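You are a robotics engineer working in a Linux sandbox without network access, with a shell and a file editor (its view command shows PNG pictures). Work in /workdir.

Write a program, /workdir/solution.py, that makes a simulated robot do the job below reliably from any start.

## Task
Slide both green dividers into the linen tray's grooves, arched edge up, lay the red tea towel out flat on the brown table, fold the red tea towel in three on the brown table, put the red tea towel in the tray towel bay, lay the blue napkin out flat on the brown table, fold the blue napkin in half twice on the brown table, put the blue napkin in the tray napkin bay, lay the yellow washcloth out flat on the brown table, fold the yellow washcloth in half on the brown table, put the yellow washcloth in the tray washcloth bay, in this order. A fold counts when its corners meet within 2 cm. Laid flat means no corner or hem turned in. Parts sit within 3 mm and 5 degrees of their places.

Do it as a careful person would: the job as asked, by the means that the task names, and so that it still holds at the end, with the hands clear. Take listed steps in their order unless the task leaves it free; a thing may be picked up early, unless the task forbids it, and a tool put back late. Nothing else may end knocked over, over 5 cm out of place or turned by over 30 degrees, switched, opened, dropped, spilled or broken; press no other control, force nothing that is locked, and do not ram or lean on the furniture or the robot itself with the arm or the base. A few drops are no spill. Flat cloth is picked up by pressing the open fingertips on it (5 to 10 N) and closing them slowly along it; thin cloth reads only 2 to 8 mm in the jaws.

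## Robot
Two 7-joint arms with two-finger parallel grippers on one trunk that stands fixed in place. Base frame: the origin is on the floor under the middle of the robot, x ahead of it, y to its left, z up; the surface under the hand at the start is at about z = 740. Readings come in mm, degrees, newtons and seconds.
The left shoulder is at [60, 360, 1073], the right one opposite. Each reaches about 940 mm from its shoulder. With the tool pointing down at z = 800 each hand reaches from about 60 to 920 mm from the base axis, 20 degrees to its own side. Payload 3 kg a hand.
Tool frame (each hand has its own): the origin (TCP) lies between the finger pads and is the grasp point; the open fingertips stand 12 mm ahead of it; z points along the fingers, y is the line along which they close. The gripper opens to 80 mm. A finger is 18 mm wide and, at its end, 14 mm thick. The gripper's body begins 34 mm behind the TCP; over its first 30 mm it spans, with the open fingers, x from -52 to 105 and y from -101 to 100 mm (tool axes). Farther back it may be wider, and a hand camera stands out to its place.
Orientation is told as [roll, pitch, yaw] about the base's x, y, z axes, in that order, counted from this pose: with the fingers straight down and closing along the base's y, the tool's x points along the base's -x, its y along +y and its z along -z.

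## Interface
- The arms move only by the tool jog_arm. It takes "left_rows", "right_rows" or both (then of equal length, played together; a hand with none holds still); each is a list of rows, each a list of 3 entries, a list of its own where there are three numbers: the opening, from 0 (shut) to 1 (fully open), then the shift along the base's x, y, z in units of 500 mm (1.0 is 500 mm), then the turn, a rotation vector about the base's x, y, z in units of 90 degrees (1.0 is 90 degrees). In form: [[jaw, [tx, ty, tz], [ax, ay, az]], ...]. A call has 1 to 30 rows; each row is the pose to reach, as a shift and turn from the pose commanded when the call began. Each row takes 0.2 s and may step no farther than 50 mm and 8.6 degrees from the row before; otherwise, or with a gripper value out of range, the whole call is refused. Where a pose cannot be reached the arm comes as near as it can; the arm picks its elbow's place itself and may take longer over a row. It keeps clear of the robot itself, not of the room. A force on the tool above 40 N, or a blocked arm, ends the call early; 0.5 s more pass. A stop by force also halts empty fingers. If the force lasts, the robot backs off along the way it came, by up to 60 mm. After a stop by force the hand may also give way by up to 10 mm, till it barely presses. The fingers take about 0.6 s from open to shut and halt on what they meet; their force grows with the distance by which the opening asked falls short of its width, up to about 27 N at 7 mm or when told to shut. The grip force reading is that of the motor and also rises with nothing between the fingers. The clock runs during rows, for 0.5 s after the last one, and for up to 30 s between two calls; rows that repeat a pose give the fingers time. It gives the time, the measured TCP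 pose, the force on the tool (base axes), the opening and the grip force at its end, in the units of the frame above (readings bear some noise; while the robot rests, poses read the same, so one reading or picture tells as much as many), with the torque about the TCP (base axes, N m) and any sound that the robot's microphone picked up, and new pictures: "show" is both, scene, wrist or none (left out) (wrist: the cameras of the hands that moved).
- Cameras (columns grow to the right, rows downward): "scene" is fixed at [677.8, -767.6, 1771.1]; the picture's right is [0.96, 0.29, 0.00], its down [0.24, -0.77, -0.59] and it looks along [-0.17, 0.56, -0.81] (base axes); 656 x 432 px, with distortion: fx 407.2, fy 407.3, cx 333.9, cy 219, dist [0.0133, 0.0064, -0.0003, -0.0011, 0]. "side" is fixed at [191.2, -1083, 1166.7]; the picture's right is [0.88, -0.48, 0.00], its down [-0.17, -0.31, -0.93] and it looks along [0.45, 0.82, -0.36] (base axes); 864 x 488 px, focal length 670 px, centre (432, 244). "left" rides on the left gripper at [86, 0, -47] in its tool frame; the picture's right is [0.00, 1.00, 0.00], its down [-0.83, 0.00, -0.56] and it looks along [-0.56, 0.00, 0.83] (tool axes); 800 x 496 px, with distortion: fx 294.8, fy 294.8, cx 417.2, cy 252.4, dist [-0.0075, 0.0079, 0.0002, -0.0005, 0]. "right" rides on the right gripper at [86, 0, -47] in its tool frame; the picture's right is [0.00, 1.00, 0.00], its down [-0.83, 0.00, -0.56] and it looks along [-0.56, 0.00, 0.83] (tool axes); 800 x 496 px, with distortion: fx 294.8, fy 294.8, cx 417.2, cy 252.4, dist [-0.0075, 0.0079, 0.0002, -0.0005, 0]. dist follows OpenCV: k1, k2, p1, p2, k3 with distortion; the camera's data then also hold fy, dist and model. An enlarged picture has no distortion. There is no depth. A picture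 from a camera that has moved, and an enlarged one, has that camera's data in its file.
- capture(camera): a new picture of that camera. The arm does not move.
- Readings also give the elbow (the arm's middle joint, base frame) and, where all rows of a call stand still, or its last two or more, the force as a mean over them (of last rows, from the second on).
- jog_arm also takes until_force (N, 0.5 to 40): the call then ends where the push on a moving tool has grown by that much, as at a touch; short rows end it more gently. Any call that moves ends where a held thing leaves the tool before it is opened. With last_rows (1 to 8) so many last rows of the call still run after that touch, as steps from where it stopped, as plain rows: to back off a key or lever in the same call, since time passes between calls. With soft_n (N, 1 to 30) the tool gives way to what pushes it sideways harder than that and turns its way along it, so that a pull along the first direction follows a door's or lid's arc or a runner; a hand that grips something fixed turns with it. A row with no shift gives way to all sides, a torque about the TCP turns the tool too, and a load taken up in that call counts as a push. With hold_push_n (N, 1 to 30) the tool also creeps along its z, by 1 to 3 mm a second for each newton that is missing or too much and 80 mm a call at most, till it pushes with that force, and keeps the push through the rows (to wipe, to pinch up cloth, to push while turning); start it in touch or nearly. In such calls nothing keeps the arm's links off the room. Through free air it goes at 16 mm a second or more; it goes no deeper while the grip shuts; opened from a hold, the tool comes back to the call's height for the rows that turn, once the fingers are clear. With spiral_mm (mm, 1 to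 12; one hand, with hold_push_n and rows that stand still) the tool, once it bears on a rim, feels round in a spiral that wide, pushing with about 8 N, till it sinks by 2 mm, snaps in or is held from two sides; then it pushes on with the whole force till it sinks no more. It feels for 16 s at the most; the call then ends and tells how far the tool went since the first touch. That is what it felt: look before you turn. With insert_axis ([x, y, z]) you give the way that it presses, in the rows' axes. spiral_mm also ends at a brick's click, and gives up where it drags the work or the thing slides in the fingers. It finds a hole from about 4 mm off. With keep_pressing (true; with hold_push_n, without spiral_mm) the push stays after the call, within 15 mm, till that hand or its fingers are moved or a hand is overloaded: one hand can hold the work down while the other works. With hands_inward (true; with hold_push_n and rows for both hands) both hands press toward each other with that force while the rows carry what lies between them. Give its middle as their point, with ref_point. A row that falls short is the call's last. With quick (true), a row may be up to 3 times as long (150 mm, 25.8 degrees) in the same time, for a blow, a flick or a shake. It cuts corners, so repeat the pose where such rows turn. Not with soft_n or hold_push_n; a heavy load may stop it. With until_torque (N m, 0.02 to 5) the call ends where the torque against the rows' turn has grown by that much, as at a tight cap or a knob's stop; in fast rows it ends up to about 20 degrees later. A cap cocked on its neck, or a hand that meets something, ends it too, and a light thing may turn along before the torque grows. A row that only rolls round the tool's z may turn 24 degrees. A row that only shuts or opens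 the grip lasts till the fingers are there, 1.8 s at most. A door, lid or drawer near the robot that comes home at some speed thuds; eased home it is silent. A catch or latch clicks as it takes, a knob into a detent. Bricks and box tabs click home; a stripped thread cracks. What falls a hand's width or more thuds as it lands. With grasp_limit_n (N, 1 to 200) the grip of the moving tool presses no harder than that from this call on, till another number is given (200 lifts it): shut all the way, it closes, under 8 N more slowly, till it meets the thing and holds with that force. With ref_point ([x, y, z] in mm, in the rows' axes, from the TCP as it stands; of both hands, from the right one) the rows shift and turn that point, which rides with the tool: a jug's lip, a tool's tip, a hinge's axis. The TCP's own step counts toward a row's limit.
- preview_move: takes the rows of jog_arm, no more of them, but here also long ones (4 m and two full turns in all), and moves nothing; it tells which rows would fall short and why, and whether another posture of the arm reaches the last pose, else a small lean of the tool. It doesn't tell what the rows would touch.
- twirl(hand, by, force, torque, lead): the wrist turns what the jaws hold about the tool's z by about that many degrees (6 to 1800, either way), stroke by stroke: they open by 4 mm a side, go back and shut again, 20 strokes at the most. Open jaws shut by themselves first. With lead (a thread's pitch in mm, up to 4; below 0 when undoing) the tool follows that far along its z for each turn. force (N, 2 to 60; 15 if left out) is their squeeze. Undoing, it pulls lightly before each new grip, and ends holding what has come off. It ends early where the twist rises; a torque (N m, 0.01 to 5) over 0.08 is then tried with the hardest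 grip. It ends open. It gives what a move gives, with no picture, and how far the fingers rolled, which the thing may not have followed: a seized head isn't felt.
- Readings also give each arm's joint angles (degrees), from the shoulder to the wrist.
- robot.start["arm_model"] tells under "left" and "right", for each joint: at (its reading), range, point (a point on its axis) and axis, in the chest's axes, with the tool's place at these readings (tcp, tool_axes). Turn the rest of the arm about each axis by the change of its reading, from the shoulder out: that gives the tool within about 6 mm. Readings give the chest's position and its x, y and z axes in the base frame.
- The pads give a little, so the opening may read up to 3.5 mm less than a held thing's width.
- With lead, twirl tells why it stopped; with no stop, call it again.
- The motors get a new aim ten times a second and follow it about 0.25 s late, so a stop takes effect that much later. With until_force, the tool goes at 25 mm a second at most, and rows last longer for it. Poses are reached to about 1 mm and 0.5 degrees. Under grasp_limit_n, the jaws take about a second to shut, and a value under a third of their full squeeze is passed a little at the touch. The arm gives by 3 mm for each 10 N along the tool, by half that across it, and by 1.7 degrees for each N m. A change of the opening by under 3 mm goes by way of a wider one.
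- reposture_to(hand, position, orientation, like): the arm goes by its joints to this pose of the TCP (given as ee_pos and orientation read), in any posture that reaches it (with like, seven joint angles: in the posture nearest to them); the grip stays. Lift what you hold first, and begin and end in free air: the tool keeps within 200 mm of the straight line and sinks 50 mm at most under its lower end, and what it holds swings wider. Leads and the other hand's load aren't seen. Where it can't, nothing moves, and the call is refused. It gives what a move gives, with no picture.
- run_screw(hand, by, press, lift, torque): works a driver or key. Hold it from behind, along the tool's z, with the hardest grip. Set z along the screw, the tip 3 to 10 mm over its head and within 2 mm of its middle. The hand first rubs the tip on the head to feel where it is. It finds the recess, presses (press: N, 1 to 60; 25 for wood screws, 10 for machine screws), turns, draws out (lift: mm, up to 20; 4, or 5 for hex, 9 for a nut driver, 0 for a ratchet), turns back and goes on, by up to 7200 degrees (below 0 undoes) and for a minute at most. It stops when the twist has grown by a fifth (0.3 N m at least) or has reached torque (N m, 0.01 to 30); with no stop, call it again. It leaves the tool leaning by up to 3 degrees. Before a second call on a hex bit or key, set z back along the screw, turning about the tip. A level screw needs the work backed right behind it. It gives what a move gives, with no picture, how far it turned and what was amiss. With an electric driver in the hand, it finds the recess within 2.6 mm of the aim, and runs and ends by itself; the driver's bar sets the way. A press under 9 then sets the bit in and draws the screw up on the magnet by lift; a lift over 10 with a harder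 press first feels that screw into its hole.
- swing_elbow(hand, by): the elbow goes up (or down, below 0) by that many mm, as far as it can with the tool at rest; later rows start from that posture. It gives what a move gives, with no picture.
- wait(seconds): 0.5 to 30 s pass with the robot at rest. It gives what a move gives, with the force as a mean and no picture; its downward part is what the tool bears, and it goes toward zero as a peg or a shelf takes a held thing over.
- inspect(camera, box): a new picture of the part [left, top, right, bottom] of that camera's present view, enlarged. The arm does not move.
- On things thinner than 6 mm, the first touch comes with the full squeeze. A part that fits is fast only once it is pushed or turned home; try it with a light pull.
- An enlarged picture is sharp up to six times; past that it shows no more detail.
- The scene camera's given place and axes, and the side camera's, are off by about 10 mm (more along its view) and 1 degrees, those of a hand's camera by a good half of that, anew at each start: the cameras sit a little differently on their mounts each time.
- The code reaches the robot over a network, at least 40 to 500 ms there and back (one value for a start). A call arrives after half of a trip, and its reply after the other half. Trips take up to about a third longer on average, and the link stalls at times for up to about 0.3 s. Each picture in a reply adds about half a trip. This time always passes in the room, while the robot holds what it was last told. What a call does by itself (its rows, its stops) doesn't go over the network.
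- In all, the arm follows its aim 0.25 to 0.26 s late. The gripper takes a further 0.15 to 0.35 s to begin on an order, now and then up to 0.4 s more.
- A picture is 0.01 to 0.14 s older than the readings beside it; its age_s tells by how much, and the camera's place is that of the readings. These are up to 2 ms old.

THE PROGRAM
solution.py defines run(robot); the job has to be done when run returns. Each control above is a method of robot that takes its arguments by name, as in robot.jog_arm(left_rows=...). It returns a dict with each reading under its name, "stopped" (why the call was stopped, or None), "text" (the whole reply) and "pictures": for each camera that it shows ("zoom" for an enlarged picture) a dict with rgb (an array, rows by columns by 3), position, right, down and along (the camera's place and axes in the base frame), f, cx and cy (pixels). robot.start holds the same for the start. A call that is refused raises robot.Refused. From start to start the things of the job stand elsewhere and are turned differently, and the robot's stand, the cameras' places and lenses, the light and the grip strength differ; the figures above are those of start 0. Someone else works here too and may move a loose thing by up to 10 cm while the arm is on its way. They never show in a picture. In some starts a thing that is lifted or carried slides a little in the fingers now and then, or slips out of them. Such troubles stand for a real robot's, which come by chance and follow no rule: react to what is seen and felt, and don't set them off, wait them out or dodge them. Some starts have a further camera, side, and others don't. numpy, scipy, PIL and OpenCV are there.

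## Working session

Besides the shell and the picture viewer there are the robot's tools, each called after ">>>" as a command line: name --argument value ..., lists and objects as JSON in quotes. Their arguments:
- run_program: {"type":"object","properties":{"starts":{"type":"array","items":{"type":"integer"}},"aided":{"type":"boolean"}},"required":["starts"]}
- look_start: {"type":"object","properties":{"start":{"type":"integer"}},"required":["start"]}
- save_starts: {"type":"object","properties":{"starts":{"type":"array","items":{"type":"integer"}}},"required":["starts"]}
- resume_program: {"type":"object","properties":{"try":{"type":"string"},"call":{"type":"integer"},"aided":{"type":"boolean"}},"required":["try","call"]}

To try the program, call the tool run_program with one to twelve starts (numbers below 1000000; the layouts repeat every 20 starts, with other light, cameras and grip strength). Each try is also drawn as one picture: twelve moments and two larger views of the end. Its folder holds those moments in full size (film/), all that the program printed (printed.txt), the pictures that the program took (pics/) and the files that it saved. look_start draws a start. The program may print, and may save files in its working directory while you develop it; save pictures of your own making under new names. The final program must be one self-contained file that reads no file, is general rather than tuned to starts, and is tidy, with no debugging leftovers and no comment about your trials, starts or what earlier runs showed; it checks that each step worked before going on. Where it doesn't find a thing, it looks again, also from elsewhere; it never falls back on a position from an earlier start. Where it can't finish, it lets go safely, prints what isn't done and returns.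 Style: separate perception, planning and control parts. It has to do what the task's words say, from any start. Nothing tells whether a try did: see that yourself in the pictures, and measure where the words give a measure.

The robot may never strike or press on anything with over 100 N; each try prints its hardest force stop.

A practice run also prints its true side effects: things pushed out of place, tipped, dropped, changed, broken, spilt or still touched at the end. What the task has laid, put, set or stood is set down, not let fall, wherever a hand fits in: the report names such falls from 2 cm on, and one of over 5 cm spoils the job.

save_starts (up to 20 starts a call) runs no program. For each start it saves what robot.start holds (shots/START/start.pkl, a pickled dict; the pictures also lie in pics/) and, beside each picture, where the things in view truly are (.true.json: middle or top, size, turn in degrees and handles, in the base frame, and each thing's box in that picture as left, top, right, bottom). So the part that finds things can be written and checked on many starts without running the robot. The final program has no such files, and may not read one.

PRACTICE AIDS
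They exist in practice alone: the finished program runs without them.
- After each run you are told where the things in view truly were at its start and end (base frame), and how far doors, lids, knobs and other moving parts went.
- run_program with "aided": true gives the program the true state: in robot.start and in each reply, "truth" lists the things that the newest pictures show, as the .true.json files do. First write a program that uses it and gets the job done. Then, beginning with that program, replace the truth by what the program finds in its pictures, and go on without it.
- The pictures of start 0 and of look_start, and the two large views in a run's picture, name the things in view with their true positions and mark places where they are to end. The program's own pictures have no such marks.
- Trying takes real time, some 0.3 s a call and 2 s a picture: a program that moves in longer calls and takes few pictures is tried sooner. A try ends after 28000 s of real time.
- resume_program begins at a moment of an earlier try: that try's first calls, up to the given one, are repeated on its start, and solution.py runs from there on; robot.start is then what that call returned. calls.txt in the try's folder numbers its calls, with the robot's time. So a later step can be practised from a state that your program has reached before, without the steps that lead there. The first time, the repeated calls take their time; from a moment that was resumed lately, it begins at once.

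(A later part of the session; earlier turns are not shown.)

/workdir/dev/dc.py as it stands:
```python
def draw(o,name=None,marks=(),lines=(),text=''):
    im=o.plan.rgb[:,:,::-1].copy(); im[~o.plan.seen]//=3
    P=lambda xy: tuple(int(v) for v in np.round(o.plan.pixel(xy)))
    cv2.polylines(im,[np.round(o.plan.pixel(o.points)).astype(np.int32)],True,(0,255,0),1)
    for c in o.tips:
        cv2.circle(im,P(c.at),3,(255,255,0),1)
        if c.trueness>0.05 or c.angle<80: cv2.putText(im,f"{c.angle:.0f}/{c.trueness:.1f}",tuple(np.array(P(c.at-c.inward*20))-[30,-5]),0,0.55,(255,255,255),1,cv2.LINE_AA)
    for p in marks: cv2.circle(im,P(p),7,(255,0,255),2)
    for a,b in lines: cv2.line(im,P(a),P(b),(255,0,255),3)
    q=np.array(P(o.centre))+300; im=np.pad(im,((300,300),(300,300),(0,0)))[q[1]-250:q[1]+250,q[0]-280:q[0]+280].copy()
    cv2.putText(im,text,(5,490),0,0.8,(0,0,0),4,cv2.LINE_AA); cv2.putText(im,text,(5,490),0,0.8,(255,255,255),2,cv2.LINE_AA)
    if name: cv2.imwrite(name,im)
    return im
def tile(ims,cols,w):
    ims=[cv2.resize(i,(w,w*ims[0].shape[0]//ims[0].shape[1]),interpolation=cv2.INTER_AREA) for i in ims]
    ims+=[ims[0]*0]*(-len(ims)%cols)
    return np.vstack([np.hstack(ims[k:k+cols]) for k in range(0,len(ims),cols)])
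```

View /workdir/v/a.png

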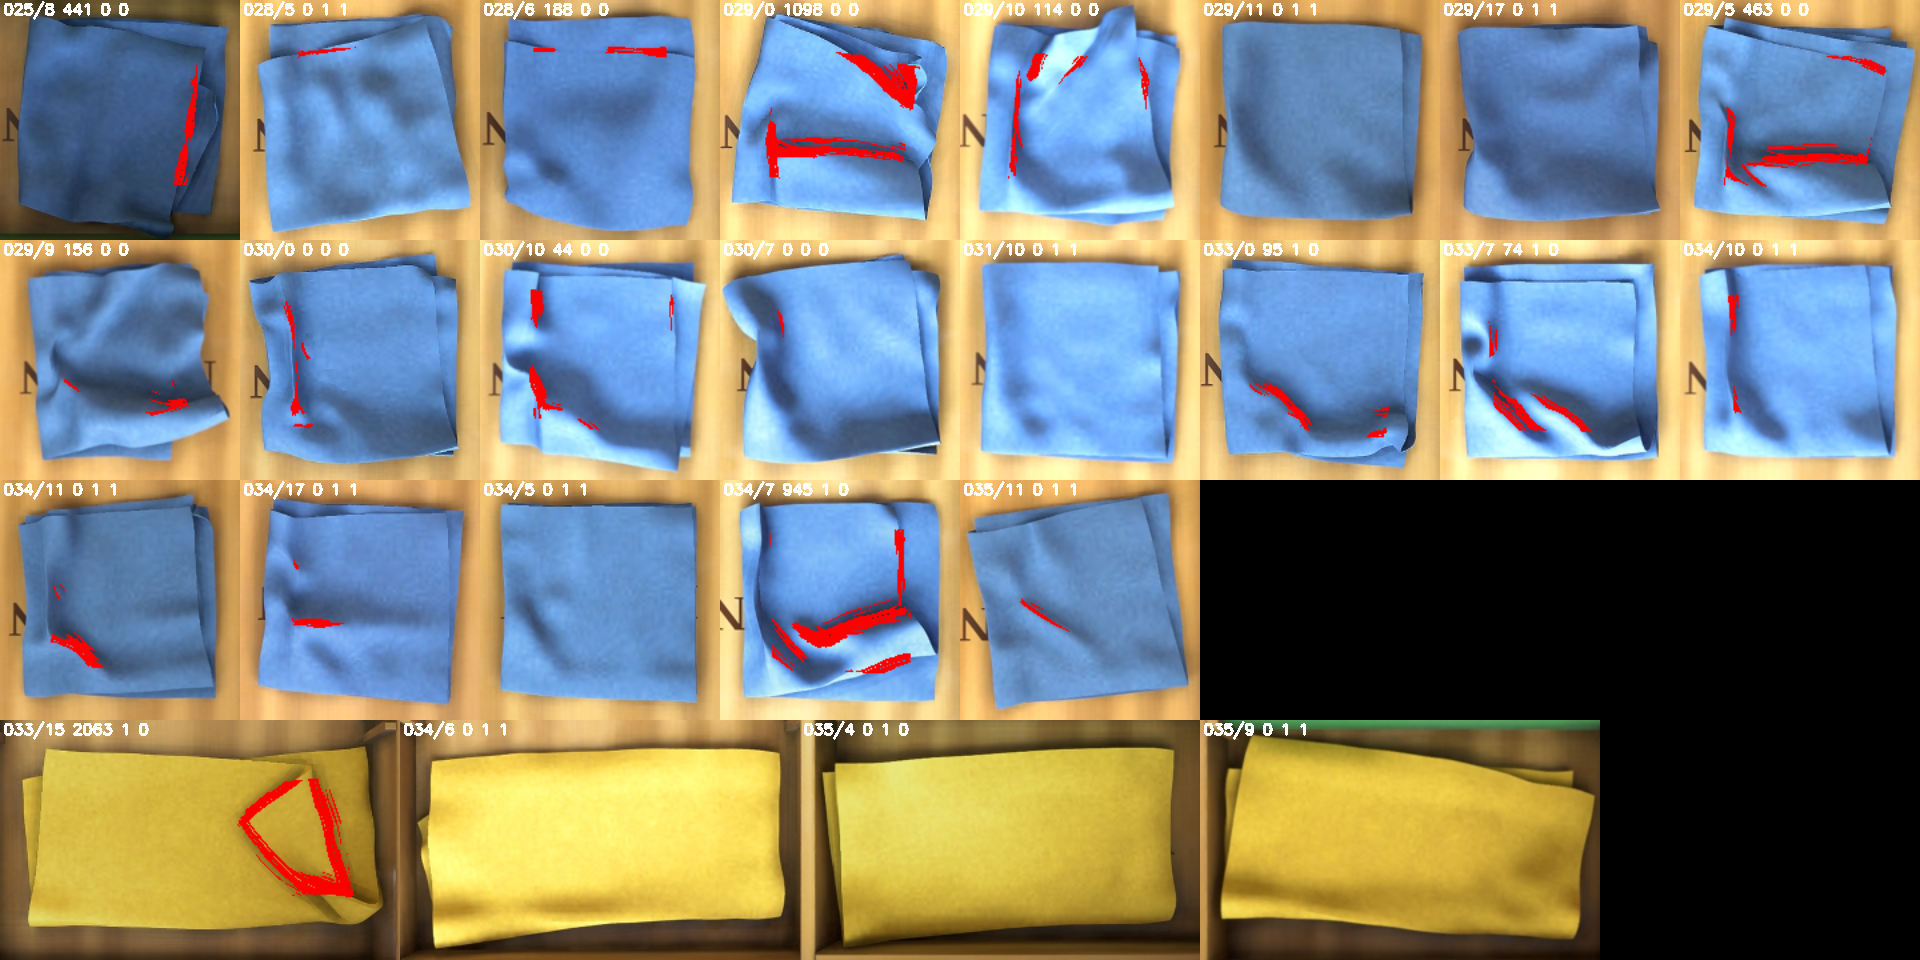

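View /workdir/v/b.png

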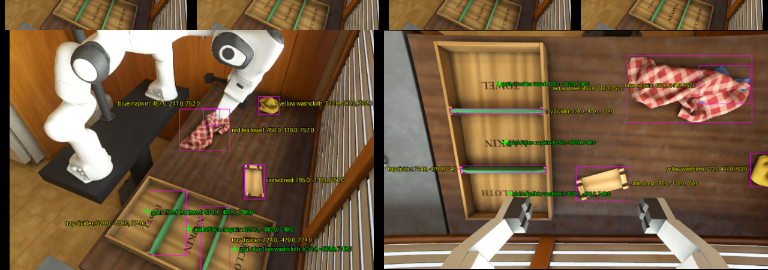

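```bash
cd /workdir; ls; ls dev; wc -l src/*.py; cat dev/build.sh; cat dev/xc.py; cat dev/x20.py
```

```text
__pycache__
dev
log.txt
pics
runs
shots
solution.py
src
start0
v
band.py
build.sh
cal2.py
cal_test.py
cl.py
col.py
crop.py
dbg2.py
dc.py
debug.py
dry.py
dv.py
e.sh
e1.py
e2.py
e3.py
e4.py
e5.py
e6.py
ed.py
elb.py
ev.py
ev.sh
folds.py
keys.py
lib0.py
lib1.py
mont.py
mounts.pkl
per1.py
pick.py
sheet.py
src_013
src_015
src_017
src_019
src_022
src_025
src_029
src_030
src_032
src_033
src_034
src_035
summ.py
t.py
w.py
x1.py
x10.py
x11.py
x12.py
x13.py
x14.py
x15.py
x16.py
x17.py
x18.py
x19.py
x2.py
x20.py
x3.py
x4.py
x5.py
x6.py
x7.py
x8.py
x9.py
xc.py
   123 src/a_base.py
   141 src/b_camera.py
   214 src/c_rigid.py
   185 src/d_cloth.py
   185 src/e_plan.py
   374 src/f_cloth_plan.py
   173 src/g_arms.py
    73 src/h_scene.py
   188 src/i_dividers.py
   277 src/j_cloth.py
   163 src/k_linen.py
    25 src/z_job.py
  2121 total
#!/bin/bash
# build.sh [experiment file]: dev build with logging
cd /workdir; cat src/*.py dev/keys.py dev/debug.py dev/dc.py dev/dbg2.py $@ > solution.py; python3 -m py_compile solution.py && python3 -m pyflakes solution.py 2>/dev/null | head -20
def wide(arms,hands,tag,box=(167,168,667,478),px=(600,372)):
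    for h in hands:
        p=SPY[0].r.inspect(camera=h,box=list(box))['pictures']['zoom']
        cv2.imwrite(f'f{SPY[0].n:03d}_{tag}_{h[0]}.jpg',cv2.resize(p['rgb'][:,:,::-1],px,interpolation=cv2.INTER_AREA))
def near(arms,hands,tag): wide(arms,hands,tag,(247,200,587,410))
def peek(arms,h,pose,tag):
    if feasible(h,pose) and arms.fly(h,pose):
        arms.go(h,pose,80,hold=1); p=arms.picture(h,[237,140,597,340])
        cv2.imwrite(f'c{SPY[0].n:03d}_{tag}_{h[0]}.jpg',cv2.resize(p['rgb'][:,:,::-1],(720,400),interpolation=cv2.INTER_AREA))
        pickle.dump(({k:v for k,v in p.items() if k!='rgb'},p['rgb'].shape,arms.mount[h]),open(f'c{SPY[0].n:03d}_{tag}_{h[0]}.pkl','wb'))
    else: log('NOTE nopeek',tag,h)
def close_look(arms,o,tag,hands=HANDS):
    lo,hi=o.points[:,1].min(),o.points[:,1].max()
    P={'left':viewpoint(vec(o.centre[0],hi-15,742),150,-90,-12),'right':viewpoint(vec(o.centre[0],lo+15,742),150,90,-12)}
    if P['left'].at[1]>480: P['left']=viewpoint(vec(o.centre[0],hi-15,742),170,-90,5)
    for h in hands: peek(arms,h,P[h],tag)
def desc(o):
    f=Frame(o); b=o.box(); s=[b[1]-b[0],b[2]-b[1]]; s.sort(key=lambda v:-abs(unit(v)[0]))
    return ' '.join('%d'%s for s in f.sides)+' c%d b%d'%(f.cut.max(),f.bulge)+' B%.0fx%.0f'%(size(s[0]),size(s[1]))
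def instrument(L,limit):
    arms,H=L.arms,L.hands; Linen.PATIENCE=limit
    def mark(what,hands):
        who=sys._getframe(1).f_code.co_name
        if who in('lay_in','back_off') or who=='drape' and LAST.get('two'):
            wide(arms,list(hands),who[:3]+what); log('NOTE',who,what,[arms.width(h) for h in hands])
    H.mark=mark
    LAST['athold']=lambda hands: LAST.get('two') and near(arms,list(hands),'shut')
    def bay(o,s,c):
        log('NOTE BAY',c.colour,o and desc(o),s.scene.tray.middle,round(s.scene.tray.angle,1))
        if o:
            im=o.plan.rgb[:,:,::-1].copy(); truth(c,'bay'); pickle.dump((cv2.imencode('.png',im)[1],o.plan.origin,s.scene.tray.middle,s.scene.tray.angle),open(f'bay{SPY[0].n:03d}{c.colour[0]}.pkl','wb'))
            im=cv2.resize(im[70:330,30:370],None,fx=1.5,fy=1.5,interpolation=cv2.INTER_CUBIC); cv2.putText(im,desc(o)+' '+LAST.get('var',''),(5,380),0,.7,(255,255,255),2); cv2.imwrite(f'b{SPY[0].n:03d}{c.colour[0]}.jpg',im)
    wrap(ClothHands,'look_in_bay',bay)
    def folded(r,s,c,o,f): LAST['tag']='F%d'%f.layers
    wrap(Linen,'make_fold',folded)
    wrap(Linen,'fold',lambda r,s,c,o,f: log('NOTE FOLD',c.colour,f.layers,bool(r),desc(LAST['o']),'t=%d'%arms.reading['t']))
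    wrap(Linen,'flatten',lambda r,s,c,**k: log('NOTE FLAT',c.colour,desc(r),'t=%d'%arms.reading['t']))
def top_look(H,c,tag):
    arms=H.arms; o=H.look(c); log('NOTE far',is_folded(o,c.folds[-1]),desc(o)); spot=H.places[c]; H.clear_for(['right'])
    v=arms.view_from('right',overhead('right',lifted(spot,H.z),290 if c is NAPKIN else 330,180 if c is NAPKIN else 180),0.6)
    o2=H.outline_in(v,c,spot); o2=o2 if o2 and not o2.cut_off else o
    i,j=np.round(o2.plan.pixel(o2.centre)).astype(int)[::-1]; r=115 if c is NAPKIN else 160
    im=o2.plan.rgb[i-r:i+r,j-r:j+r,::-1]; pickle.dump((cv2.imencode('.png',im)[1],np.packbits(o2.mask[i-r:i+r,j-r:j+r])),open(f'top{SPY[0].n:03d}{c.colour[0]}.pkl','wb'))
    im=cv2.resize(im,(460,460),interpolation=cv2.INTER_CUBIC)
    cv2.putText(im,desc(o2),(5,452),0,.65,(255,255,255),2); cv2.imwrite(f't{SPY[0].n:03d}_{tag}.jpg',im); log('NOTE top',tag,desc(o2))
    close_look(arms,o,tag,['right']); return o

LIMIT=320
PLAN={8:'S36d',1:'S36d',13:'S36d',0:'S36',5:'S46',10:'S46',3:'S46d',7:'H34',17:'H34',11:'P34',4:'Wd',9:'Wd'}
_flat=is_flat
def is_flat(o,c,l): return _flat(o,c,l+(8 if c is WASHCLOTH else 4))
def EXP(robot,key):
    T,N,W=CLOTHS; plan=PLAN[key]; c=W if plan[0]=='W' else N; LAST['var']=plan
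    arms,scene=(quick_scene if plan[-1]=='d' else bare_scene)(robot); L=Linen(arms,scene); instrument(L,9999); H=L.hands; oo=L.open_out
    def open_out(c,*a):
        if arms.reading['t']>LIMIT+(0 if c is N else 70): raise Unfinished('time')
        return oo(c,*a)
    L.open_out=open_out
    def mark(what,hands):
        who=sys._getframe(1).f_code.co_name
        if who in('lay_in','back_off') or who=='drape' and LAST.get('two') and what=='hang' or what=='open' and sys._getframe(2).f_code.co_name=='lay_in':
            wide(arms,list(hands),who[:3]+what); log('NOTE lay_in',what,[arms.width(h) for h in hands])
    H.mark=mark; pr=H.press
    def press(grips,nip,heights,steps):
        if nip is RIM_NIP and steps[0][1]==40: near(arms,[HANDS[plan[0]!='S']],'pre')
        return pr(grips,nip,heights,steps)
    H.press=press
    if c is N:
        b=int(plan[1:3]); nip=Nip(b,b+8,0,9 if b==46 else 11,2.5); folds=(N[5][0]._replace(way=(0,-1 if plan[0]=='S' else 1)),N[5][1])
        Cloth.nip=property(lambda c:nip); Cloth.handle=property(lambda c:(1,0) if plan[0]=='P' else (0,-1)); Cloth.folds=property(lambda c:folds); HEM[1]=100 if plan[0]=='P' else 165
        o=L.flatten(N,shake=False); L.make_fold(N,o,N.folds[0]); o=H.look(N); log('NOTE FOLD blue 2',desc(o)); LAST['two']=True
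        L.fold(N,o,N.folds[1]); LAST['two']=False; LAST['tag']='F4'; o=LAST['o']
    else: o=L.flatten(c,shake=False); L.make_fold(c,o,c.folds[0]); o=H.look(c); log('NOTE far',desc(o))
    if coverage(o,c)>1.3/c.folds[-1].layers or arms.reading['t']>LIMIT+210: return
    L.make_stow(c,o)
    b=scene.tray.bay(CLOTHS.index(c))
    H.look_in_bay(c)
    if c is N: peek(arms,'right',viewpoint(vec(b[0]-25,b[1]+55,752),170,-65,-8),'bay')
    else: peek(arms,'right',viewpoint(vec(b[0]-50,b[1],752),230,180,35),'bay')
def bare_scene(robot):
    arms=Arms(robot); scene=Scene(arms); scene.survey(); arms.go("left", HOME["left"]); d=scene.tray.middle-(625,-480); scene.rest_y=28+d[1]; scene.rest_at=vec(780,-140)+d
    log('scene',scene.table_z,scene.near_x,scene.wall_y,scene.rest_y); return arms,scene
```

```bash
cd /workdir; cat src/k_linen.py src/z_job.py; cat dev/dry.py; cat /tmp/d7.py
```

```text
# ======================================================================================
# Control: one cloth from heap to bay
# ======================================================================================

class Linen:
    """Spreads, folds and stows the cloths, judging each move by a new look."""

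    def __init__(self, arms, scene, deadline):
        self.arms, self.scene, self.z = arms, scene, scene.table_z
        self.hands, self.deadline, self.leeway = ClothHands(arms, scene), deadline, 0
        self.waiting = list(CLOTHS)
        for cloth in CLOTHS:
            outline = self.hands.outline_in(scene.first_views["left"], cloth, SURVEY_AT["left"])
            self.hands.places[cloth] = outline.centre if outline else SURVEY_AT["left"][:2]

    def make_room(self, cloth):
        """Moves the cloths that wait their turn to free spots along the wall."""
        scene, places = self.scene, self.hands.places
        for other in self.waiting:
            for _ in range(3):
                free = [spot for spot in (vec(scene.near_x + run, scene.wall_y - 135) for run in (430, 160))
                        if all(size(spot - places[one]) > 200 for one in self.waiting if one is not other)]
                if other is cloth or not free or places[other][1] > scene.wall_y - 185:
                    break
                grip = plan_grip("left", heap_pinch(self.hands.look(other), vec(1, 0)), self.z)
                if grip:
                    self.hands.shift(other, {"left": grip}, free[0])

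    def put_away(self, cloth):
        """Takes a cloth from heap to bay, beginning anew whenever a step has left it out of shape."""
        for attempt in range(14):
            # Every round leaves creases, so a borderline fold is judged more mildly in later ones.
            self.leeway = np.clip(attempt - 1, 0, 5)
            try:
                outline = self.flatten(cloth, shake=attempt > 0)
                for fold in cloth.folds:
                    outline = outline and self.fold(cloth, outline, fold)
                if outline and self.stow(cloth, outline):
                    self.waiting.remove(cloth)
                    return
            except self.arms.robot.Refused:
                self.arms.put_down()
        raise Unfinished(f"the {cloth.name} would not stay folded")

    def flatten(self, cloth, shake):
        """The outline of the cloth lying flat; to shake out old folds it is first drawn by its top layer."""
        laid, tried, leeway = None, [], 0
        for count in range(45):
            self.make_room(cloth)
            outline = self.hands.look(cloth)
            moves = opening_moves(outline, cloth, self.scene, laid, tried, 8 * (self.hands.misses % 3))
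            if shake and not count:
                moves.insert(0, heap_move(outline, self.scene))
            elif is_flat(outline, cloth, leeway):
                return outline
            if time.monotonic() > self.deadline:
                raise Unfinished("the time is up")
            # Creases that outlast several spreads keep a corner or hem from lying quite straight.
            leeway = min(leeway + 1.5 * (coverage(outline, cloth) > 0.95), 6)
            laid = self.open_out(cloth, outline, moves, laid, tried)
        raise Unfinished(f"the {cloth.name} would not lie flat")

    def open_out(self, cloth, outline, moves, laid, tried):
        """Makes the best move that the arms can manage; tells how it left the cloth."""
        hands = self.hands
        for move in moves:
            if move.pinches[0].at[1] > self.scene.wall_y - 125:
                continue
            if move.kind == "trail":
                grips = plan_single(move.pinches[0], self.z)
                if not (grips and hands.hover(grips)):
                    continue
                spots = hands.trail(cloth, grips)
            else:
                slack = 70 if move.kind == "slant" else 0 if coverage(outline, cloth) > 0.85 and min(move.beliefs) > 0.3 else 35
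                grips = next((grips for grips in plan_pairs(move.pinches, self.z)
                              if hands.can_spread(cloth, grips)), None)
                if not grips:
                    continue
                spots = hands.spread(cloth, grips, slack)
            tried.append((move.kind, np.mean([pinch.at for pinch in move.pinches], axis=0), outline.area))
            if not spots:
                return laid if hands.misses else None
            beliefs = [next(belief for pinch, belief in zip(move.pinches, move.beliefs) if pinch is grip.pinch)
                       for grip in grips.values()]
            return Laid(move.kind, np.array([spots[hand] for hand in grips]), beliefs)
        raise Unfinished(f"the {cloth.name} lies out of reach")

    def fold(self, cloth, outline, fold):
        """Makes a fold; the new outline, or None if the cloth has to be spread again."""
        if fold.rim:
            outline = self.bare_rim(cloth, outline, fold)
        sides = Frame(outline).sides
        for _ in range(4):
            self.make_fold(cloth, outline, fold)
            outline = self.hands.look(cloth)
            if is_folded(outline, fold, self.leeway):
                return outline
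            if abs(Frame(outline).sides - sides).max() > 18 or Frame(outline).cut.max() > 16:
                break
        return None

    def bare_rim(self, cloth, outline, fold):
        """Sets the upper layer's hem back where a fold's line will end; the new outline."""
        hem, spine = line_pinches(outline, Frame(outline, fold.way), fold, (17, 17))
        inward = unit(spine.at - hem.at)
        grips = {"right": plan_grip("right", hem, self.z, -inward)}
        if grips["right"] and self.hands.hover(grips):
            self.hands.set_back(cloth, grips, fold.rim * inward)
        return self.hands.look(cloth)

    def make_fold(self, cloth, outline, fold):
        frame = Frame(outline, fold.way)
        nip, insets = (RIM_NIP, (9.5, 10.5)) if fold.rim else (LINE_NIP, (13.5, 13.5))
        options = [grips for grips in plan_pairs(line_pinches(outline, frame, fold, insets), self.z)
                   if not fold.way[1] or grips["left"].pinch.at[0] > grips["right"].pinch.at[0]]
        grips = next(filter(self.hands.hover, options), None)
        if grips and self.hands.pinch(cloth, grips, nip, fold.layers // 2):
            self.hands.drape(cloth, grips, fold, fold_route(self.scene, fold, frame))

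    def stow(self, cloth, outline):
        """Puts a folded cloth in its bay; False if it is back on the table and has to be spread again."""
        self.hands.look_in_bay(cloth)
        for _ in range(3):
            self.make_stow(cloth, outline)
            stowed = self.hands.look_in_bay(cloth)
            if stowed and is_stowed(stowed, cloth, self.scene.tray, self.leeway):
                return True
            if stowed:
                self.take_out(cloth, stowed)
                return False
            outline = self.hands.look(cloth)
            if not is_folded(outline, cloth.folds[-1], self.leeway):
                break
        return False

    def take_out(self, cloth, outline):
        """Lifts a cloth from its bay, where the hand's body fits between the dividers, onto the table."""
        for _ in range(4):
            tray = self.scene.tray
            outward = tray.along * (1 if cloth is CLOTHS[-1] else -1)
            offset = outline.plan.xy - tray.bay(CLOTHS.index(cloth))
            allowed = (abs(offset @ outward + 26) < 9) & (abs(offset @ tray.across) < 95)
            grip = (outline.mask & allowed).any() and plan_grip(
                "right", heap_pinch(outline, tray.across, allowed), self.z + TRAY_FLOOR, outward)
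            if grip:
                self.hands.shift(cloth, {"right": grip}, vec(self.scene.near_x + 190, 100))
            outline = self.hands.look_in_bay(cloth)
            if not outline:
                return
        raise Unfinished(f"the {cloth.name} lies in the tray out of shape")

    def make_stow(self, cloth, outline):
        frame, deeper = Frame(outline, cloth.handle), cloth.nip.bite - BITE
        if frame.sides[2] > 200:
            options = plan_pairs(end_pinches(outline, *frame.tips[1:3], deeper), self.z)
        else:
            grip = plan_grip("right", middle_pinch(outline, *frame.tips[1:3], deeper), self.z, vec(-1, -1))
            options = [{"right": grip}] if grip else []
        grips = next(filter(self.hands.hover, options), None)
        if grips and self.hands.pinch(cloth, grips, cloth.nip, cloth.folds[-1].layers):
            self.hands.lay_in(cloth, grips, frame.sides[1::2].mean())


# ======================================================================================
# The job
# ======================================================================================

TIME_LIMIT = 24000  # seconds of real time, after which no cloth is spread anew


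def run(robot):
    arms, deadline = Arms(robot), time.monotonic() + TIME_LIMIT
    left_to_do = ["fit the dividers", *(f"fold and stow the {cloth.name}" for cloth in CLOTHS)]
    try:
        scene = Scene(arms)
        scene.survey()
        arms.go("left", HOME["left"])
        DividerFitter(arms, scene).fit_both()
        left_to_do.pop(0)
        linen = Linen(arms, scene, deadline)
        for cloth in CLOTHS:
            linen.put_away(cloth)
            left_to_do.pop(0)
    except (Unfinished, robot.Refused) as trouble:
        arms.put_down()
        print(f"Stopped: {trouble}. Not done: {'; '.join(left_to_do)}.")
# dry run of the cloth moves against a perfect fake robot, on a saved outline
import sys,pickle,glob,numpy as np
src=open('/workdir/solution.py').read(); exec(src)
os.chdir('/tmp')
class Fake:
    Refused=Exception
    def __init__(s):
        s.start=pickle.load(open('/workdir/shots/0/start.pkl','rb')); s.r=dict(s.start); s.P={h:Pose(vec(*s.start[h+'_ee_pos']),tool()) for h in HANDS}; s.worst=[]
    def inspect(s,**kw): return {'pictures':{'zoom':s.start['pictures']['left']}}
    def capture(s,**kw): return s.inspect()
    def preview_move(s,**kw): return {'text':'ok'}
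    def reposture_to(s,hand,position,orientation,like):
        r,p,y=orientation; s.P[hand]=Pose(vec(*position),tool(y,p,r)); s.r[hand+'_ee_pos']=position; s.r[hand+'_orientation']=orientation; s.r['t']+=2.5; s.r['stopped']=None
        return dict(s.r)
    def jog_arm(s,**kw):
        n=0
        for h in HANDS:
            rows=kw.get(h+'_rows')
            if not rows: continue
            b=s.P[h]; prev=b; n=len(rows); assert n<=30
            for j,t,a in rows:
                p=Pose(b.at+500*vec(*t),Rotation.from_rotvec(vec(*a)*90,degrees=True).as_matrix()@b.axes)
                assert 0<=j<=1 and size(p.at-prev.at)<=50 and angle_of(p.axes@prev.axes.T)<=8.6,(j,size(p.at-prev.at),angle_of(p.axes@prev.axes.T)); prev=p
                if reach_margin(h,p)<3 or abs(twist(h,p))>158 or wrist_bend(h,p)<3: s.worst.append((sys._getframe(3).f_code.co_name,sys._getframe(4).f_code.co_name,h,p.at.round(),round(reach_margin(h,p)),round(twist(h,p)),round(wrist_bend(h,p))))
            s.P[h]=p; s.r[h+'_ee_pos']=p.at.tolist(); s.r[h+'_orientation']=Rotation.from_matrix(p.axes@np.diag([-1.,1,-1])).as_euler('xyz',degrees=True).tolist(); s.r[h+'_gripper_width']=max(80*j,3)
        s.r['t']+=0.2*n+0.8; s.r['stopped']=None
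        return dict(s.r)

def rect(x0,x1,y0,y1):
    p=Plan.__new__(Plan); p.origin=vec(100,-300); p.cell=1.; st=np.arange(860.); p.xy=p.origin+np.stack(np.meshgrid(st,st,indexing='ij'),-1); p.seen=np.ones((860,860),bool); p.rgb=np.zeros((860,860,3),np.uint8)
    return Outline(p,(p.xy[...,0]>x0)&(p.xy[...,0]<x1)&(p.xy[...,1]>y0)&(p.xy[...,1]<y1))
C={c.colour:c for c in CLOTHS}
def loadp(f):
    png,origin,seen,colour,nx,wy=pickle.load(open(f,'rb'))
    p=Plan.__new__(Plan); p.origin=origin; p.cell=1.; st=np.arange(860.); p.xy=p.origin+np.stack(np.meshgrid(st,st,indexing='ij'),-1)
    p.seen=np.unpackbits(seen)[:860*860].reshape(860,860)>0; p.rgb=cv2.imdecode(png,1)
    x,y=np.moveaxis(p.xy,-1,0); area=(x>nx+3)&(x<nx+690)&(y<wy-4)&(y>-310)
    return p,area,C[colour]
def loado(f):
    p,area,c=loadp(f); m=cloth_mask(p,c.colour,area); return (None if m is None else Outline(p,m)),c
def fake(ry=-30):
    fk=Fake(); sp=Spy(fk); SPY[:]=[sp]; arms=Arms(sp); sc=Scene(arms); sc.table_z,sc.near_x,sc.wall_y,sc.rest_y,sc.tray=740,300,628,ry,Tray((625,-480),0)
    sc.rest_at=vec(700,-142); sc.first_views['left']=View(fk.start['pictures']['left']); return fk,Linen(arms,sc)
exec(open('/workdir/dev/dry.py').read())
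O={k:(c,dict(c.__dict__)) for k,c in (('L',Linen),('H',ClothHands))}
for key in map(int,sys.argv[1:]):
    for c,d in O.values():
        for n,f in d.items():
            if callable(f): setattr(c,n,f)
    fk,L=fake(); bare_scene=quick_scene=lambda r:(L.arms,L.scene); state={}
    fk.r.update(left_ft_torque=[0,0,0],right_ft_torque=[0,0,0])
    def lk(s,c):
        tag=LAST.get('tag') or ('B' if not state.get((c,'first')) else None); state[c,'first']=1
        if sys._getframe(1).f_code.co_name=='bare_rim': tag='F2'
        if tag and len(tag)==2 and tag[0] in 'rb': tag={'r':'F3','b':'F4'}[tag[0]]
        if sys._getframe(1).f_code.co_name=='top_look': tag='F%d'%c.folds[-1].layers
        R={('red',None):(355,775,10,262),('red','F3'):(HEM[0]-3,HEM[0]+137,10,262),('blue',None):(352,642,10,300),('blue','F2'):(405,700,20,168),('blue','F4'):(515,662,76,224),('yellow',None):(352,612,10,270),('yellow','F2'):(342,476,-130,130)}
        o=rect(*R.get((c.colour,tag),(400,600,50,300))); _looked(o,s,c); return o
    def lb(s,c):
        s.clear_for(['right']); n=state[c]=state.get(c,0)+1
        if n in(1,): return None
        b=s.scene.tray.bay(CLOTHS.index(c)); e=vec(*c.folds[-1].extent)/2
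        o=rect(500-e[0],500+e[0],-e[1],e[1]); p=o.plan; p.origin=p.origin+b-(500,0); p.xy=p.xy+b-(500,0); return Outline(p,o.mask)
    SAVE=False; ClothHands.look=lk; ClothHands.look_in_bay=lb; Linen.make_room=lambda s,c:None; LIMIT=5000; ClothHands.outline_in=lambda *a:None
    fk.start['pictures']['zoom']=fk.start['pictures']['left']
    EXP(SPY[0],key); print(key,round(fk.r['t']),len(fk.worst),*fk.worst[:14],sep='\n  ')
```

```bash
cd /workdir; cat src/f_cloth_plan.py
```

```text
# ======================================================================================
# Planning: where to pinch a cloth
# ======================================================================================

# A pinch: where the inner pad stands on the cloth, and the way from the hem into the cloth.
Pinch = namedtuple("Pinch", "at inward")
# A way to open a cloth; for each pinch, the belief that it takes one of the cloth's corners.
Move = namedtuple("Move", "score kind pinches beliefs")
# What the last move left: where the pinched spots were let go, with those beliefs.
Laid = namedtuple("Laid", "kind spots beliefs")
BITE = HEM_NIP.bite


def diagonal(cloth):
    return math.hypot(cloth.length, cloth.width)


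def coverage(outline, cloth):
    return outline.area / (cloth.length * cloth.width)


def footing(outline, pinch):
    """The share of the inner fingertip that would stand on the cloth."""
    grid = np.array(list(itertools.product((1, 6, 11), (-7, -3, 0, 3, 7))))
    return outline.covers(pinch.at + grid @ np.array([pinch.inward, left_of(pinch.inward)])).mean()


def tip_pinch(outline, tip, deeper=0):
    """A pinch that closes along the middle line of a tip."""
    for bite in BITE + deeper + np.arange(2, 50, 4):
        pinch = Pinch(tip.at + bite * tip.inward, tip.inward)
        if footing(outline, pinch) > 0.9:
            break
    return pinch


def hem_pinch(outline, tip, sense, along, start=11, deeper=0):
    """A pinch across a hem that leaves a tip counter-clockwise (1) or clockwise (-1)."""
    for run, slant in sorted(itertools.product(range(start, start + 50, 4), (0, 25, 50)),
                             key=lambda option: option[0] + option[1] / 2):
        inward = toward(heading(along) + sense * (90 - slant))
        border = outline.points[(tip.index + sense * run) % len(outline.points)]
        pinch = Pinch(border + (BITE + deeper) * inward, inward)
        if footing(outline, pinch) > 0.85:
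            break
    return pinch


def end_pinches(outline, a, b, deeper=0):
    """Pinches at both ends of the hem that runs counter-clockwise from one tip to another."""
    along = unit(b.at - a.at)
    return hem_pinch(outline, a, 1, along, deeper=deeper), hem_pinch(outline, b, -1, -along, deeper=deeper)


def middle_pinch(outline, a, b, deeper):
    """A pinch across the border, halfway between two neighbouring corners."""
    arc, inward = outline.arc(a.index, b.index), left_of(unit(b.at - a.at))
    middle = arc[abs((arc - (a.at + b.at) / 2) @ left_of(inward)) < 12]
    return Pinch(middle.mean(0) + (BITE + deeper) * inward, inward)


def line_pinches(outline, frame, fold, insets):
    """Pinches across a fold's line, so far in from its two ends."""
    before, a, b, after = frame.corners
    first, last = a + fold.share * (before - a), b + fold.share * (after - b)
    along, offsets = unit(last - first), outline.points - first
    runs = offsets[abs(cross2(along, offsets)) < LINE_NIP.bite + 12] @ along
    far = runs > size(last - first) / 2
    return [Pinch(first + run * along + LINE_NIP.bite * left_of(along), left_of(along))
            for run in (np.median(runs[~far]) + insets[0], np.median(runs[far]) - insets[1])]


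def heap_pinch(outline, inward, allowed=True):
    """A pinch near the middle of a heap, with both fingers on it if there is room."""
    depth = ndimage.distance_transform_edt(outline.mask) * allowed
    spots = outline.plan.xy[depth >= min(25, depth.max())]
    return Pinch(spots[np.argmin(np.linalg.norm(spots - outline.centre, axis=1))] + 15 * inward, inward)


def hunches(outline, laid):
    """For each tip, the belief that it is a corner which comes from how the cloth was laid down."""
    beliefs = np.zeros(len(outline.tips))
    if laid and outline.tips:
        places = np.array([tip.at for tip in outline.tips])
        gaps = np.linalg.norm(places[:, None] - laid.spots, axis=2)
        # What hung lowest is a corner, and lies farthest from where the hands let go.
        hung = gaps[:, 0] if laid.kind == "trail" else -places[:, 0]
        beliefs[np.argmax(hung)] = 0.55
        for spot, belief, gap in zip(laid.spots, laid.beliefs, gaps.T):
            outermost = np.where(gap < 75, (places - spot) @ unit(spot - outline.centre), -99)
            if gap.min() < 75:
                beliefs[np.argmax(outermost)] = 0.8 * belief
    return beliefs


def hem_moves(outline, cloth, laid, deeper):
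    """Spreads by two tips that one of the cloth's own hems seems to join."""
    nearly_flat = coverage(outline, cloth) > 0.8
    for (a, hunch_a), (b, hunch_b) in itertools.permutations(zip(outline.tips, hunches(outline, laid)), 2):
        arc, span, way = outline.arc(a.index, b.index), size(b.at - a.at), unit(b.at - a.at)
        if not 170 < span < 1.06 * cloth.length or len(arc) > 1.5 * span:
            continue
        beliefs = (max(a.trueness * bell(1 - a.arms[1] @ way, 0.1), hunch_a),
                   max(b.trueness * bell(1 + b.arms[0] @ way, 0.1), hunch_b))
        straight = bell(np.quantile(abs(cross2(way, arc - a.at)), 0.75), 0.05 * span)
        sharp = min(1.0, (180 - max(a.angle, b.angle)) / 70)
        whole = max(bell(span / side - 0.99, 0.07) for side in (cloth.length, cloth.width))
        score = straight * sharp * (0.25 + 0.75 * max(beliefs)) * (0.3 + 0.3 * min(beliefs) + 0.4 * whole)
        if span > 1.15 * cloth.width:
            score *= 0 if nearly_flat else 0.6
        if laid and len(laid.spots) == 2 and all(min(size(tip.at - spot) for spot in laid.spots) < 75 for tip in (a, b)):
            score *= 0.7 if nearly_flat else 0
        handy = 1 - abs(way[0]) * (0.2 + np.clip(a.at[1] - 150, 0, 200) / 800)
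        yield Move(score * handy, "hem", end_pinches(outline, a, b, deeper), beliefs)


def straight_run(outline, tip, sense):
    """How far the border keeps its direction from a tip on."""
    points = outline.points[(tip.index + sense * np.arange(160)) % len(outline.points)]
    return int(np.argmax(np.r_[abs(cross2(tip.arms[sense > 0], points - tip.at)) > 10, True]))


def slant_moves(outline, cloth, laid, deeper):
    """A spread by both ends of a drawn-out cloth; a square's off its diagonal, to part its corners."""
    if not laid or laid.kind != "trail" or len(outline.tips) < 2:
        return
    ends = max(itertools.combinations(zip(outline.tips, hunches(outline, laid)), 2),
               key=lambda pair: size(pair[0][0].at - pair[1][0].at))
    (a, hunch_a), (b, hunch_b) = sorted(ends, key=lambda end: -end[0].angle if end[0].angle < 105 else 0)[::-1]
    if size(a.at - b.at) < 0.68 * diagonal(cloth):
        return
    second, belief = tip_pinch(outline, b, deeper), max(b.trueness, hunch_b)
    if cloth.length == cloth.width:
        sense = max((-1, 1), key=lambda s: straight_run(outline, b, s) * abs(cross2(unit(a.at - b.at), b.arms[s > 0])))
        start = int(np.clip(straight_run(outline, b, sense) - 20, 55, 110))
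        second, belief = hem_pinch(outline, b, sense, b.arms[sense > 0], start, deeper), 0
    yield Move(0.33, "slant", (tip_pinch(outline, a, deeper), second), (max(a.trueness, hunch_a), belief))


def trail_moves(outline, cloth, laid, deeper):
    """Draws by one tip, best a corner that stands far out."""
    for tip, hunch in zip(outline.tips, hunches(outline, laid)):
        belief = max(tip.trueness, hunch)
        score = 0.08 + 0.07 * belief + 0.04 * size(tip.at - outline.centre) / 200
        yield Move(score / (3 if coverage(outline, cloth) > 0.8 else 1), "trail",
                   (tip_pinch(outline, tip, deeper),), (belief,))


def heap_move(outline, scene):
    """A draw by the middle of what lies clear of the wall and the table's edge."""
    x, y = np.moveaxis(outline.plan.xy, -1, 0)
    pinch = heap_pinch(outline, vec(1, 0), (x > scene.near_x + 37) & (y < scene.wall_y - 127))
    return Move(0.02, "trail", (pinch,), (0,))


def opening_moves(outline, cloth, scene, laid, tried, deeper):
    """All ways to open a cloth further, the best first; what was tried on a like shape counts less."""
    def has_room(pinch):
        return (footing(outline, pinch) > 0.6 and pinch.at[1] < scene.wall_y - 125
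                and all(finger[0] > scene.near_x and size(finger - scene.rest_at) > 0.6 * REST_LENGTH
                        for finger in (pinch.at, pinch.at - 50 * pinch.inward)))

    def worth(move):
        middle = np.mean([pinch.at for pinch in move.pinches], axis=0)
        return move.score * 0.5 ** sum(
            kind == move.kind and size(spot - middle) < 35 and abs(area / outline.area - 1) < 0.12
            for kind, spot, area in tried)

    moves = [move for kind in (hem_moves, slant_moves, trail_moves) for move in kind(outline, cloth, laid, deeper)
             if move.score > 0.01 and all(map(has_room, move.pinches))]
    return sorted([*moves, heap_move(outline, scene)], key=worth, reverse=True)


# ======================================================================================
# Planning: the hands' poses and paths for cloth
# ======================================================================================

# A hand's way to make a pinch: its yaw, its axes while it carries and its pose while it shuts.
Grip = namedtuple("Grip", "pinch yaw axes pose")


def tip_pose(xy, z, axes):
    """The tool pose that has the fingertips at this place."""
    return Pose(lifted(xy, z) - FINGERTIP * axes[:, 2], axes)


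def tipped(way, angle):
    """The turn that leans a gripper's body toward a level direction."""
    return turn(lifted(left_of(way), 0), angle)


def leaning(hand, pose, most=50):
    """The pose with the fingers slanted from or toward the shoulder as far as reach demands."""
    axis = np.cross(lifted(pose.at - SHOULDER[hand], 0), UP) * np.sign(stretch(hand, pose) - ARM_LENGTH / 2)
    for angle in range(0, most + 1, 2):
        leant = Pose(pose.at, turn(axis, angle) @ pose.axes)
        if not cramped(hand, leant) and reach_margin(hand, leant) > 15:
            break
    return leant


def plan_grip(hand, pinch, z, outward=None, splay=0):
    """How a hand can make a pinch at height z, its camera and its splay outward if given; or None."""
    options = []
    for yaw, lean in itertools.product(heading(pinch.inward) + vec(90, -90), (0, 4, -4, 8, -8, 16, -16)):
        side = 0 if outward is None else toward(yaw) @ outward
        axes = tipped(toward(yaw) * np.sign(side), splay) @ tool(yaw) if splay else tool(yaw)
        leant = turn(lifted(pinch.inward, 0), lean) @ axes
        pose = tip_pose(pinch.at, z + 7 * size(leant[:2, 2]), leant)
        if feasible(hand, pose) and reach_margin(hand, pose) > 14 and size(leant[:2, 2]) < 0.3 and (
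                not splay or pose.axes[:2, 2] @ outward < -0.13):
            options.append((abs(lean) / 8 + abs(twist(hand, pose)) / 200 + 4 * side, Grip(pinch, yaw, axes, pose)))
    return min(options, key=lambda option: option[0])[1] if options else None


def plan_single(pinch, z):
    """The grip of the hand that reaches a pinch better, by that hand's name; or None."""
    grips = {hand: plan_grip(hand, pinch, z) for hand in HANDS}
    hand = max(filter(grips.get, HANDS), key=lambda hand: reach_margin(hand, grips[hand].pose), default=None)
    return hand and {hand: grips[hand]}


def body_extent(yaw, way):
    """How far an upright gripper's body reaches from its fingers in this direction."""
    ahead = toward(yaw) @ way
    return max(52 * ahead, -105 * ahead) + 101 * abs(cross2(toward(yaw), way))


def plan_pairs(pinches, z):
    """The ways to share two pinches between the hands, those that need the least swing first."""
    options = []
    for left, right in (pinches, pinches[::-1]):
        way, span = unit(left.at - right.at), size(left.at - right.at)
        if left.at[1] > 290 and 9 < heading(way) < 53 and span < 330:
            continue  # The right hand would crowd the left elbow out against the wall.
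        splay = 12 * (span < 150)
        grips = {"left": plan_grip("left", left, z, way, splay), "right": plan_grip("right", right, z, -way, splay)}
        if way[1] > -0.25 and all(grips.values()) and span + 2 * splay > 20 + (
                body_extent(grips["left"].yaw, -way) + body_extent(grips["right"].yaw, way)):
            options.append((-way[1], grips))
    return [grips for _, grips in sorted(options, key=lambda option: option[0])]


def middle_of(grips):
    return np.mean([grip.pinch.at for grip in grips.values()], axis=0)


def carried(grips, middle, z, swing=0.0, wider=0.0):
    """The hands' poses with the middle of their pinches at a place, swung about it and pulled wider.

    Hands that stand close together gain room near the robot by slanting alike, not each its own way.
    """
    rotation = turn(UP, swing)
    arms = {hand: rotation[:2, :2] @ (grip.pinch.at - middle_of(grips)) for hand, grip in grips.items()}
    close = 0 < max(map(size, arms.values())) < 80
    for slant in range(0, 34 if close else 1, 3):
        poses = {hand: tip_pose(middle + arm + unit(arm) * wider / 2, z, tipped(vec(1, 0), slant) @ rotation @ grips[hand].axes)
                 for hand, arm in arms.items()}
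        if not any(cramped(hand, pose) for hand, pose in poses.items()):
            break
    return {hand: leaning(hand, pose) for hand, pose in poses.items()}


def pair_steps(grips, middle, z, span, bearing=90.0):
    """Both hands' poses with their line, right to left, at this bearing."""
    swing = bearing - heading(grips["left"].pinch.at - grips["right"].pinch.at)
    return {hand: leaning(hand, tip_pose(middle + sign * span / 2 * toward(bearing), z, tool(grips[hand].yaw + swing)))
            for hand, sign in zip(HANDS, (1, -1))}


def in_step(*stages):
    """Paths for the hands from a list of poses that they are to pass together."""
    return {hand: [stage[hand] for stage in stages] for hand in stages[0]}


def drawing_path(edge, hang, level, end):
    """Places along x, with heights, that draw hanging cloth over the table's edge and on to an end.

    The fingertips first sink to a level beside the table, so that the hem trails and can't turn under.
    """
    beside = max(edge - 50, 212)
    return [(beside, hang + 30), (beside, level), (edge + 35, level),
            (min(edge + 10 + level, end - 20), 28), (end - 20, 28)]


def touch_down(hang, start, end, low):
    """Runs, with heights, that set a hanging cloth down, its end first, and draw it out flat."""
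    return [(start, hang + 20), (start, hang + 6), (start + 35, hang - 18), (end - min(30, hang / 4), 28), (end, low)]


def doubling_path(hem, hang, held):
    """Places along x, with heights, that take the held end of a drawn-out cloth back onto its hem."""
    arm = (hang - held) / 2
    return [(hem + held + arm * (1 + ahead), arm * height) for ahead, height in
            ((0.62, 0.6), (0.3, 0.88), (0, 1.02), (-0.33, 0.94), (-0.67, 0.72), (-0.96, 0.36), (-1.07, 0.09))]


def fold_route(scene, fold, frame):
    """Places and heights for the middle of the fingertips that lay a cloth down folded."""
    held, extent = LINE_NIP.bite, frame.sides[1::2].mean()
    hang, beside = max(fold.share, 1 - fold.share) * extent - held, scene.rest_y + 50 + frame.sides[2] / 2
    start, hem = scene.near_x + 100, max(scene.near_x + 45, 475 if fold.layers == 3 else 330)
    if fold.way[1]:
        end = scene.wall_y - 435
        return [(vec(scene.near_x + 255, y), height) for y, height in touch_down(hang, end - 1.3 * hang - 40, end, 9)]
    if fold.layers == 2:
        return [(vec(x, 0), height)
                for x, height in (*drawing_path(scene.near_x, hang, hang - 42, hem + hang), (hem + hang, 11))]
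    if fold.layers == 3:
        path = [*drawing_path(scene.near_x, hang, extent - hang - 2 * held + 15, hem + hang - 8), (hem + hang - 8, 16),
                *doubling_path(hem, hang, held)]
    else:
        path, beside = touch_down(hang, start, start + 1.3 * hang + 10, 10), max(beside, 150)
    return [(vec(x, beside), height) for x, height in path]


def swing_to(grips, way):
    """The least turn that makes the pinched side of a hanging cloth lead along a way."""
    swing = (heading(-way) - heading(sum(grip.pinch.inward for grip in grips.values())) + 180) % 360 - 180
    return swing if abs(swing) < 135 else swing - math.copysign(180, swing)


def towing_leg(start, ahead, gate, way):
    """Places, heights and swings that tow a stack, its tail on the table, round to a gate and a way."""
    tow = 72
    tail, goal = start - tow * ahead, gate - tow * way
    curve = BPoly(np.array([[tail], [tail + 125 * ahead], [goal - 270 * way], [goal]]), (0, 1))
    return [(start, 22, 0), *((curve(share) + tow * unit(curve(share, 1)), 26 + 36 * share,
                               heading(curve(share, 1)) - heading(ahead)) for share in np.linspace(0.06, 1, 16))]


def stow_route(tray, cloth, grips, depth, held):
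    """The legs that take a pinched stack into its bay, as places, heights and swings; and their last way.

    Its end is drawn over the bay's wall, so that it trails and can't turn under. A small, limp stack
    would hang from one hand in pleats, and is towed there instead.
    """
    start, inward = middle_of(grips), unit(sum(grip.pinch.inward for grip in grips.values()))
    axis, wall, rim, beyond = ((tray.across, -150, TRAY_RIM - TRAY_FLOOR, 5) if cloth.lead[1]
                               else (tray.along, -92, DIVIDER_HEIGHT, -5))
    bay, way = tray.bay(CLOTHS.index(cloth)), axis * np.sign(axis @ cloth.lead)
    hang = depth - held
    end, clear = hang - depth / 2 + beyond, DIVIDER_HEIGHT + hang + 50

    def in_bay(*path):
        return [(bay + run * way, TRAY_FLOOR + height, swing_to(grips, way)) for run, height in path]

    if cloth is NAPKIN:
        return [towing_leg(start, -inward, bay + (wall - 55) * way, way),
                in_bay((wall + 25, rim + 17), (wall + 95, 26), (end, 14))], way
    lift = [(start + run * inward, height, 0) for run, height in
            ((0, 24), (0.3 * hang, 0.7 * hang), (0.6 * hang, hang + 10), (0.6 * hang, TRAY_FLOOR + clear))]
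    return [lift, in_bay((wall - 25, clear)),
            in_bay((wall - 25, rim + hang - 22), (wall + 35, rim + hang - 40), (end - 22, 42), (end, 15))], way


def closing_steps(nip, width):
    """For each row of a pinch from this width on, the opening that the tool is placed for and the one asked."""
    widths = [*np.arange(width, 7, -max(5, width / 9)), 0]
    return [*((after, asked) for before, after in zip(widths, widths[1:]) for asked in (before, after)), (0, 0)]


def shifted(grip, by):
    return grip._replace(pinch=Pinch(grip.pinch.at + by, grip.pinch.inward),
                         pose=Pose(grip.pose.at + lifted(by, 0), grip.pose.axes))


def closing_pose(grip, nip, opening):
    """The tool's pose when the fingers have shut to this opening."""
    inward, opening = lifted(grip.pinch.inward, 0), max(opening, 3)
    slant = tipped(-grip.pinch.inward, math.degrees(math.asin(nip.step / (max(opening, 18) + 14))))
    pad = grip.pose.at + FINGERTIP * grip.pose.axes[:, 2] - inward * nip.drift * (nip.opening - opening)
    return tip_pose(pad - inward * opening / 2, pad[2] - (slant @ inward)[2] * opening / 2, slant @ grip.pose.axes)
```

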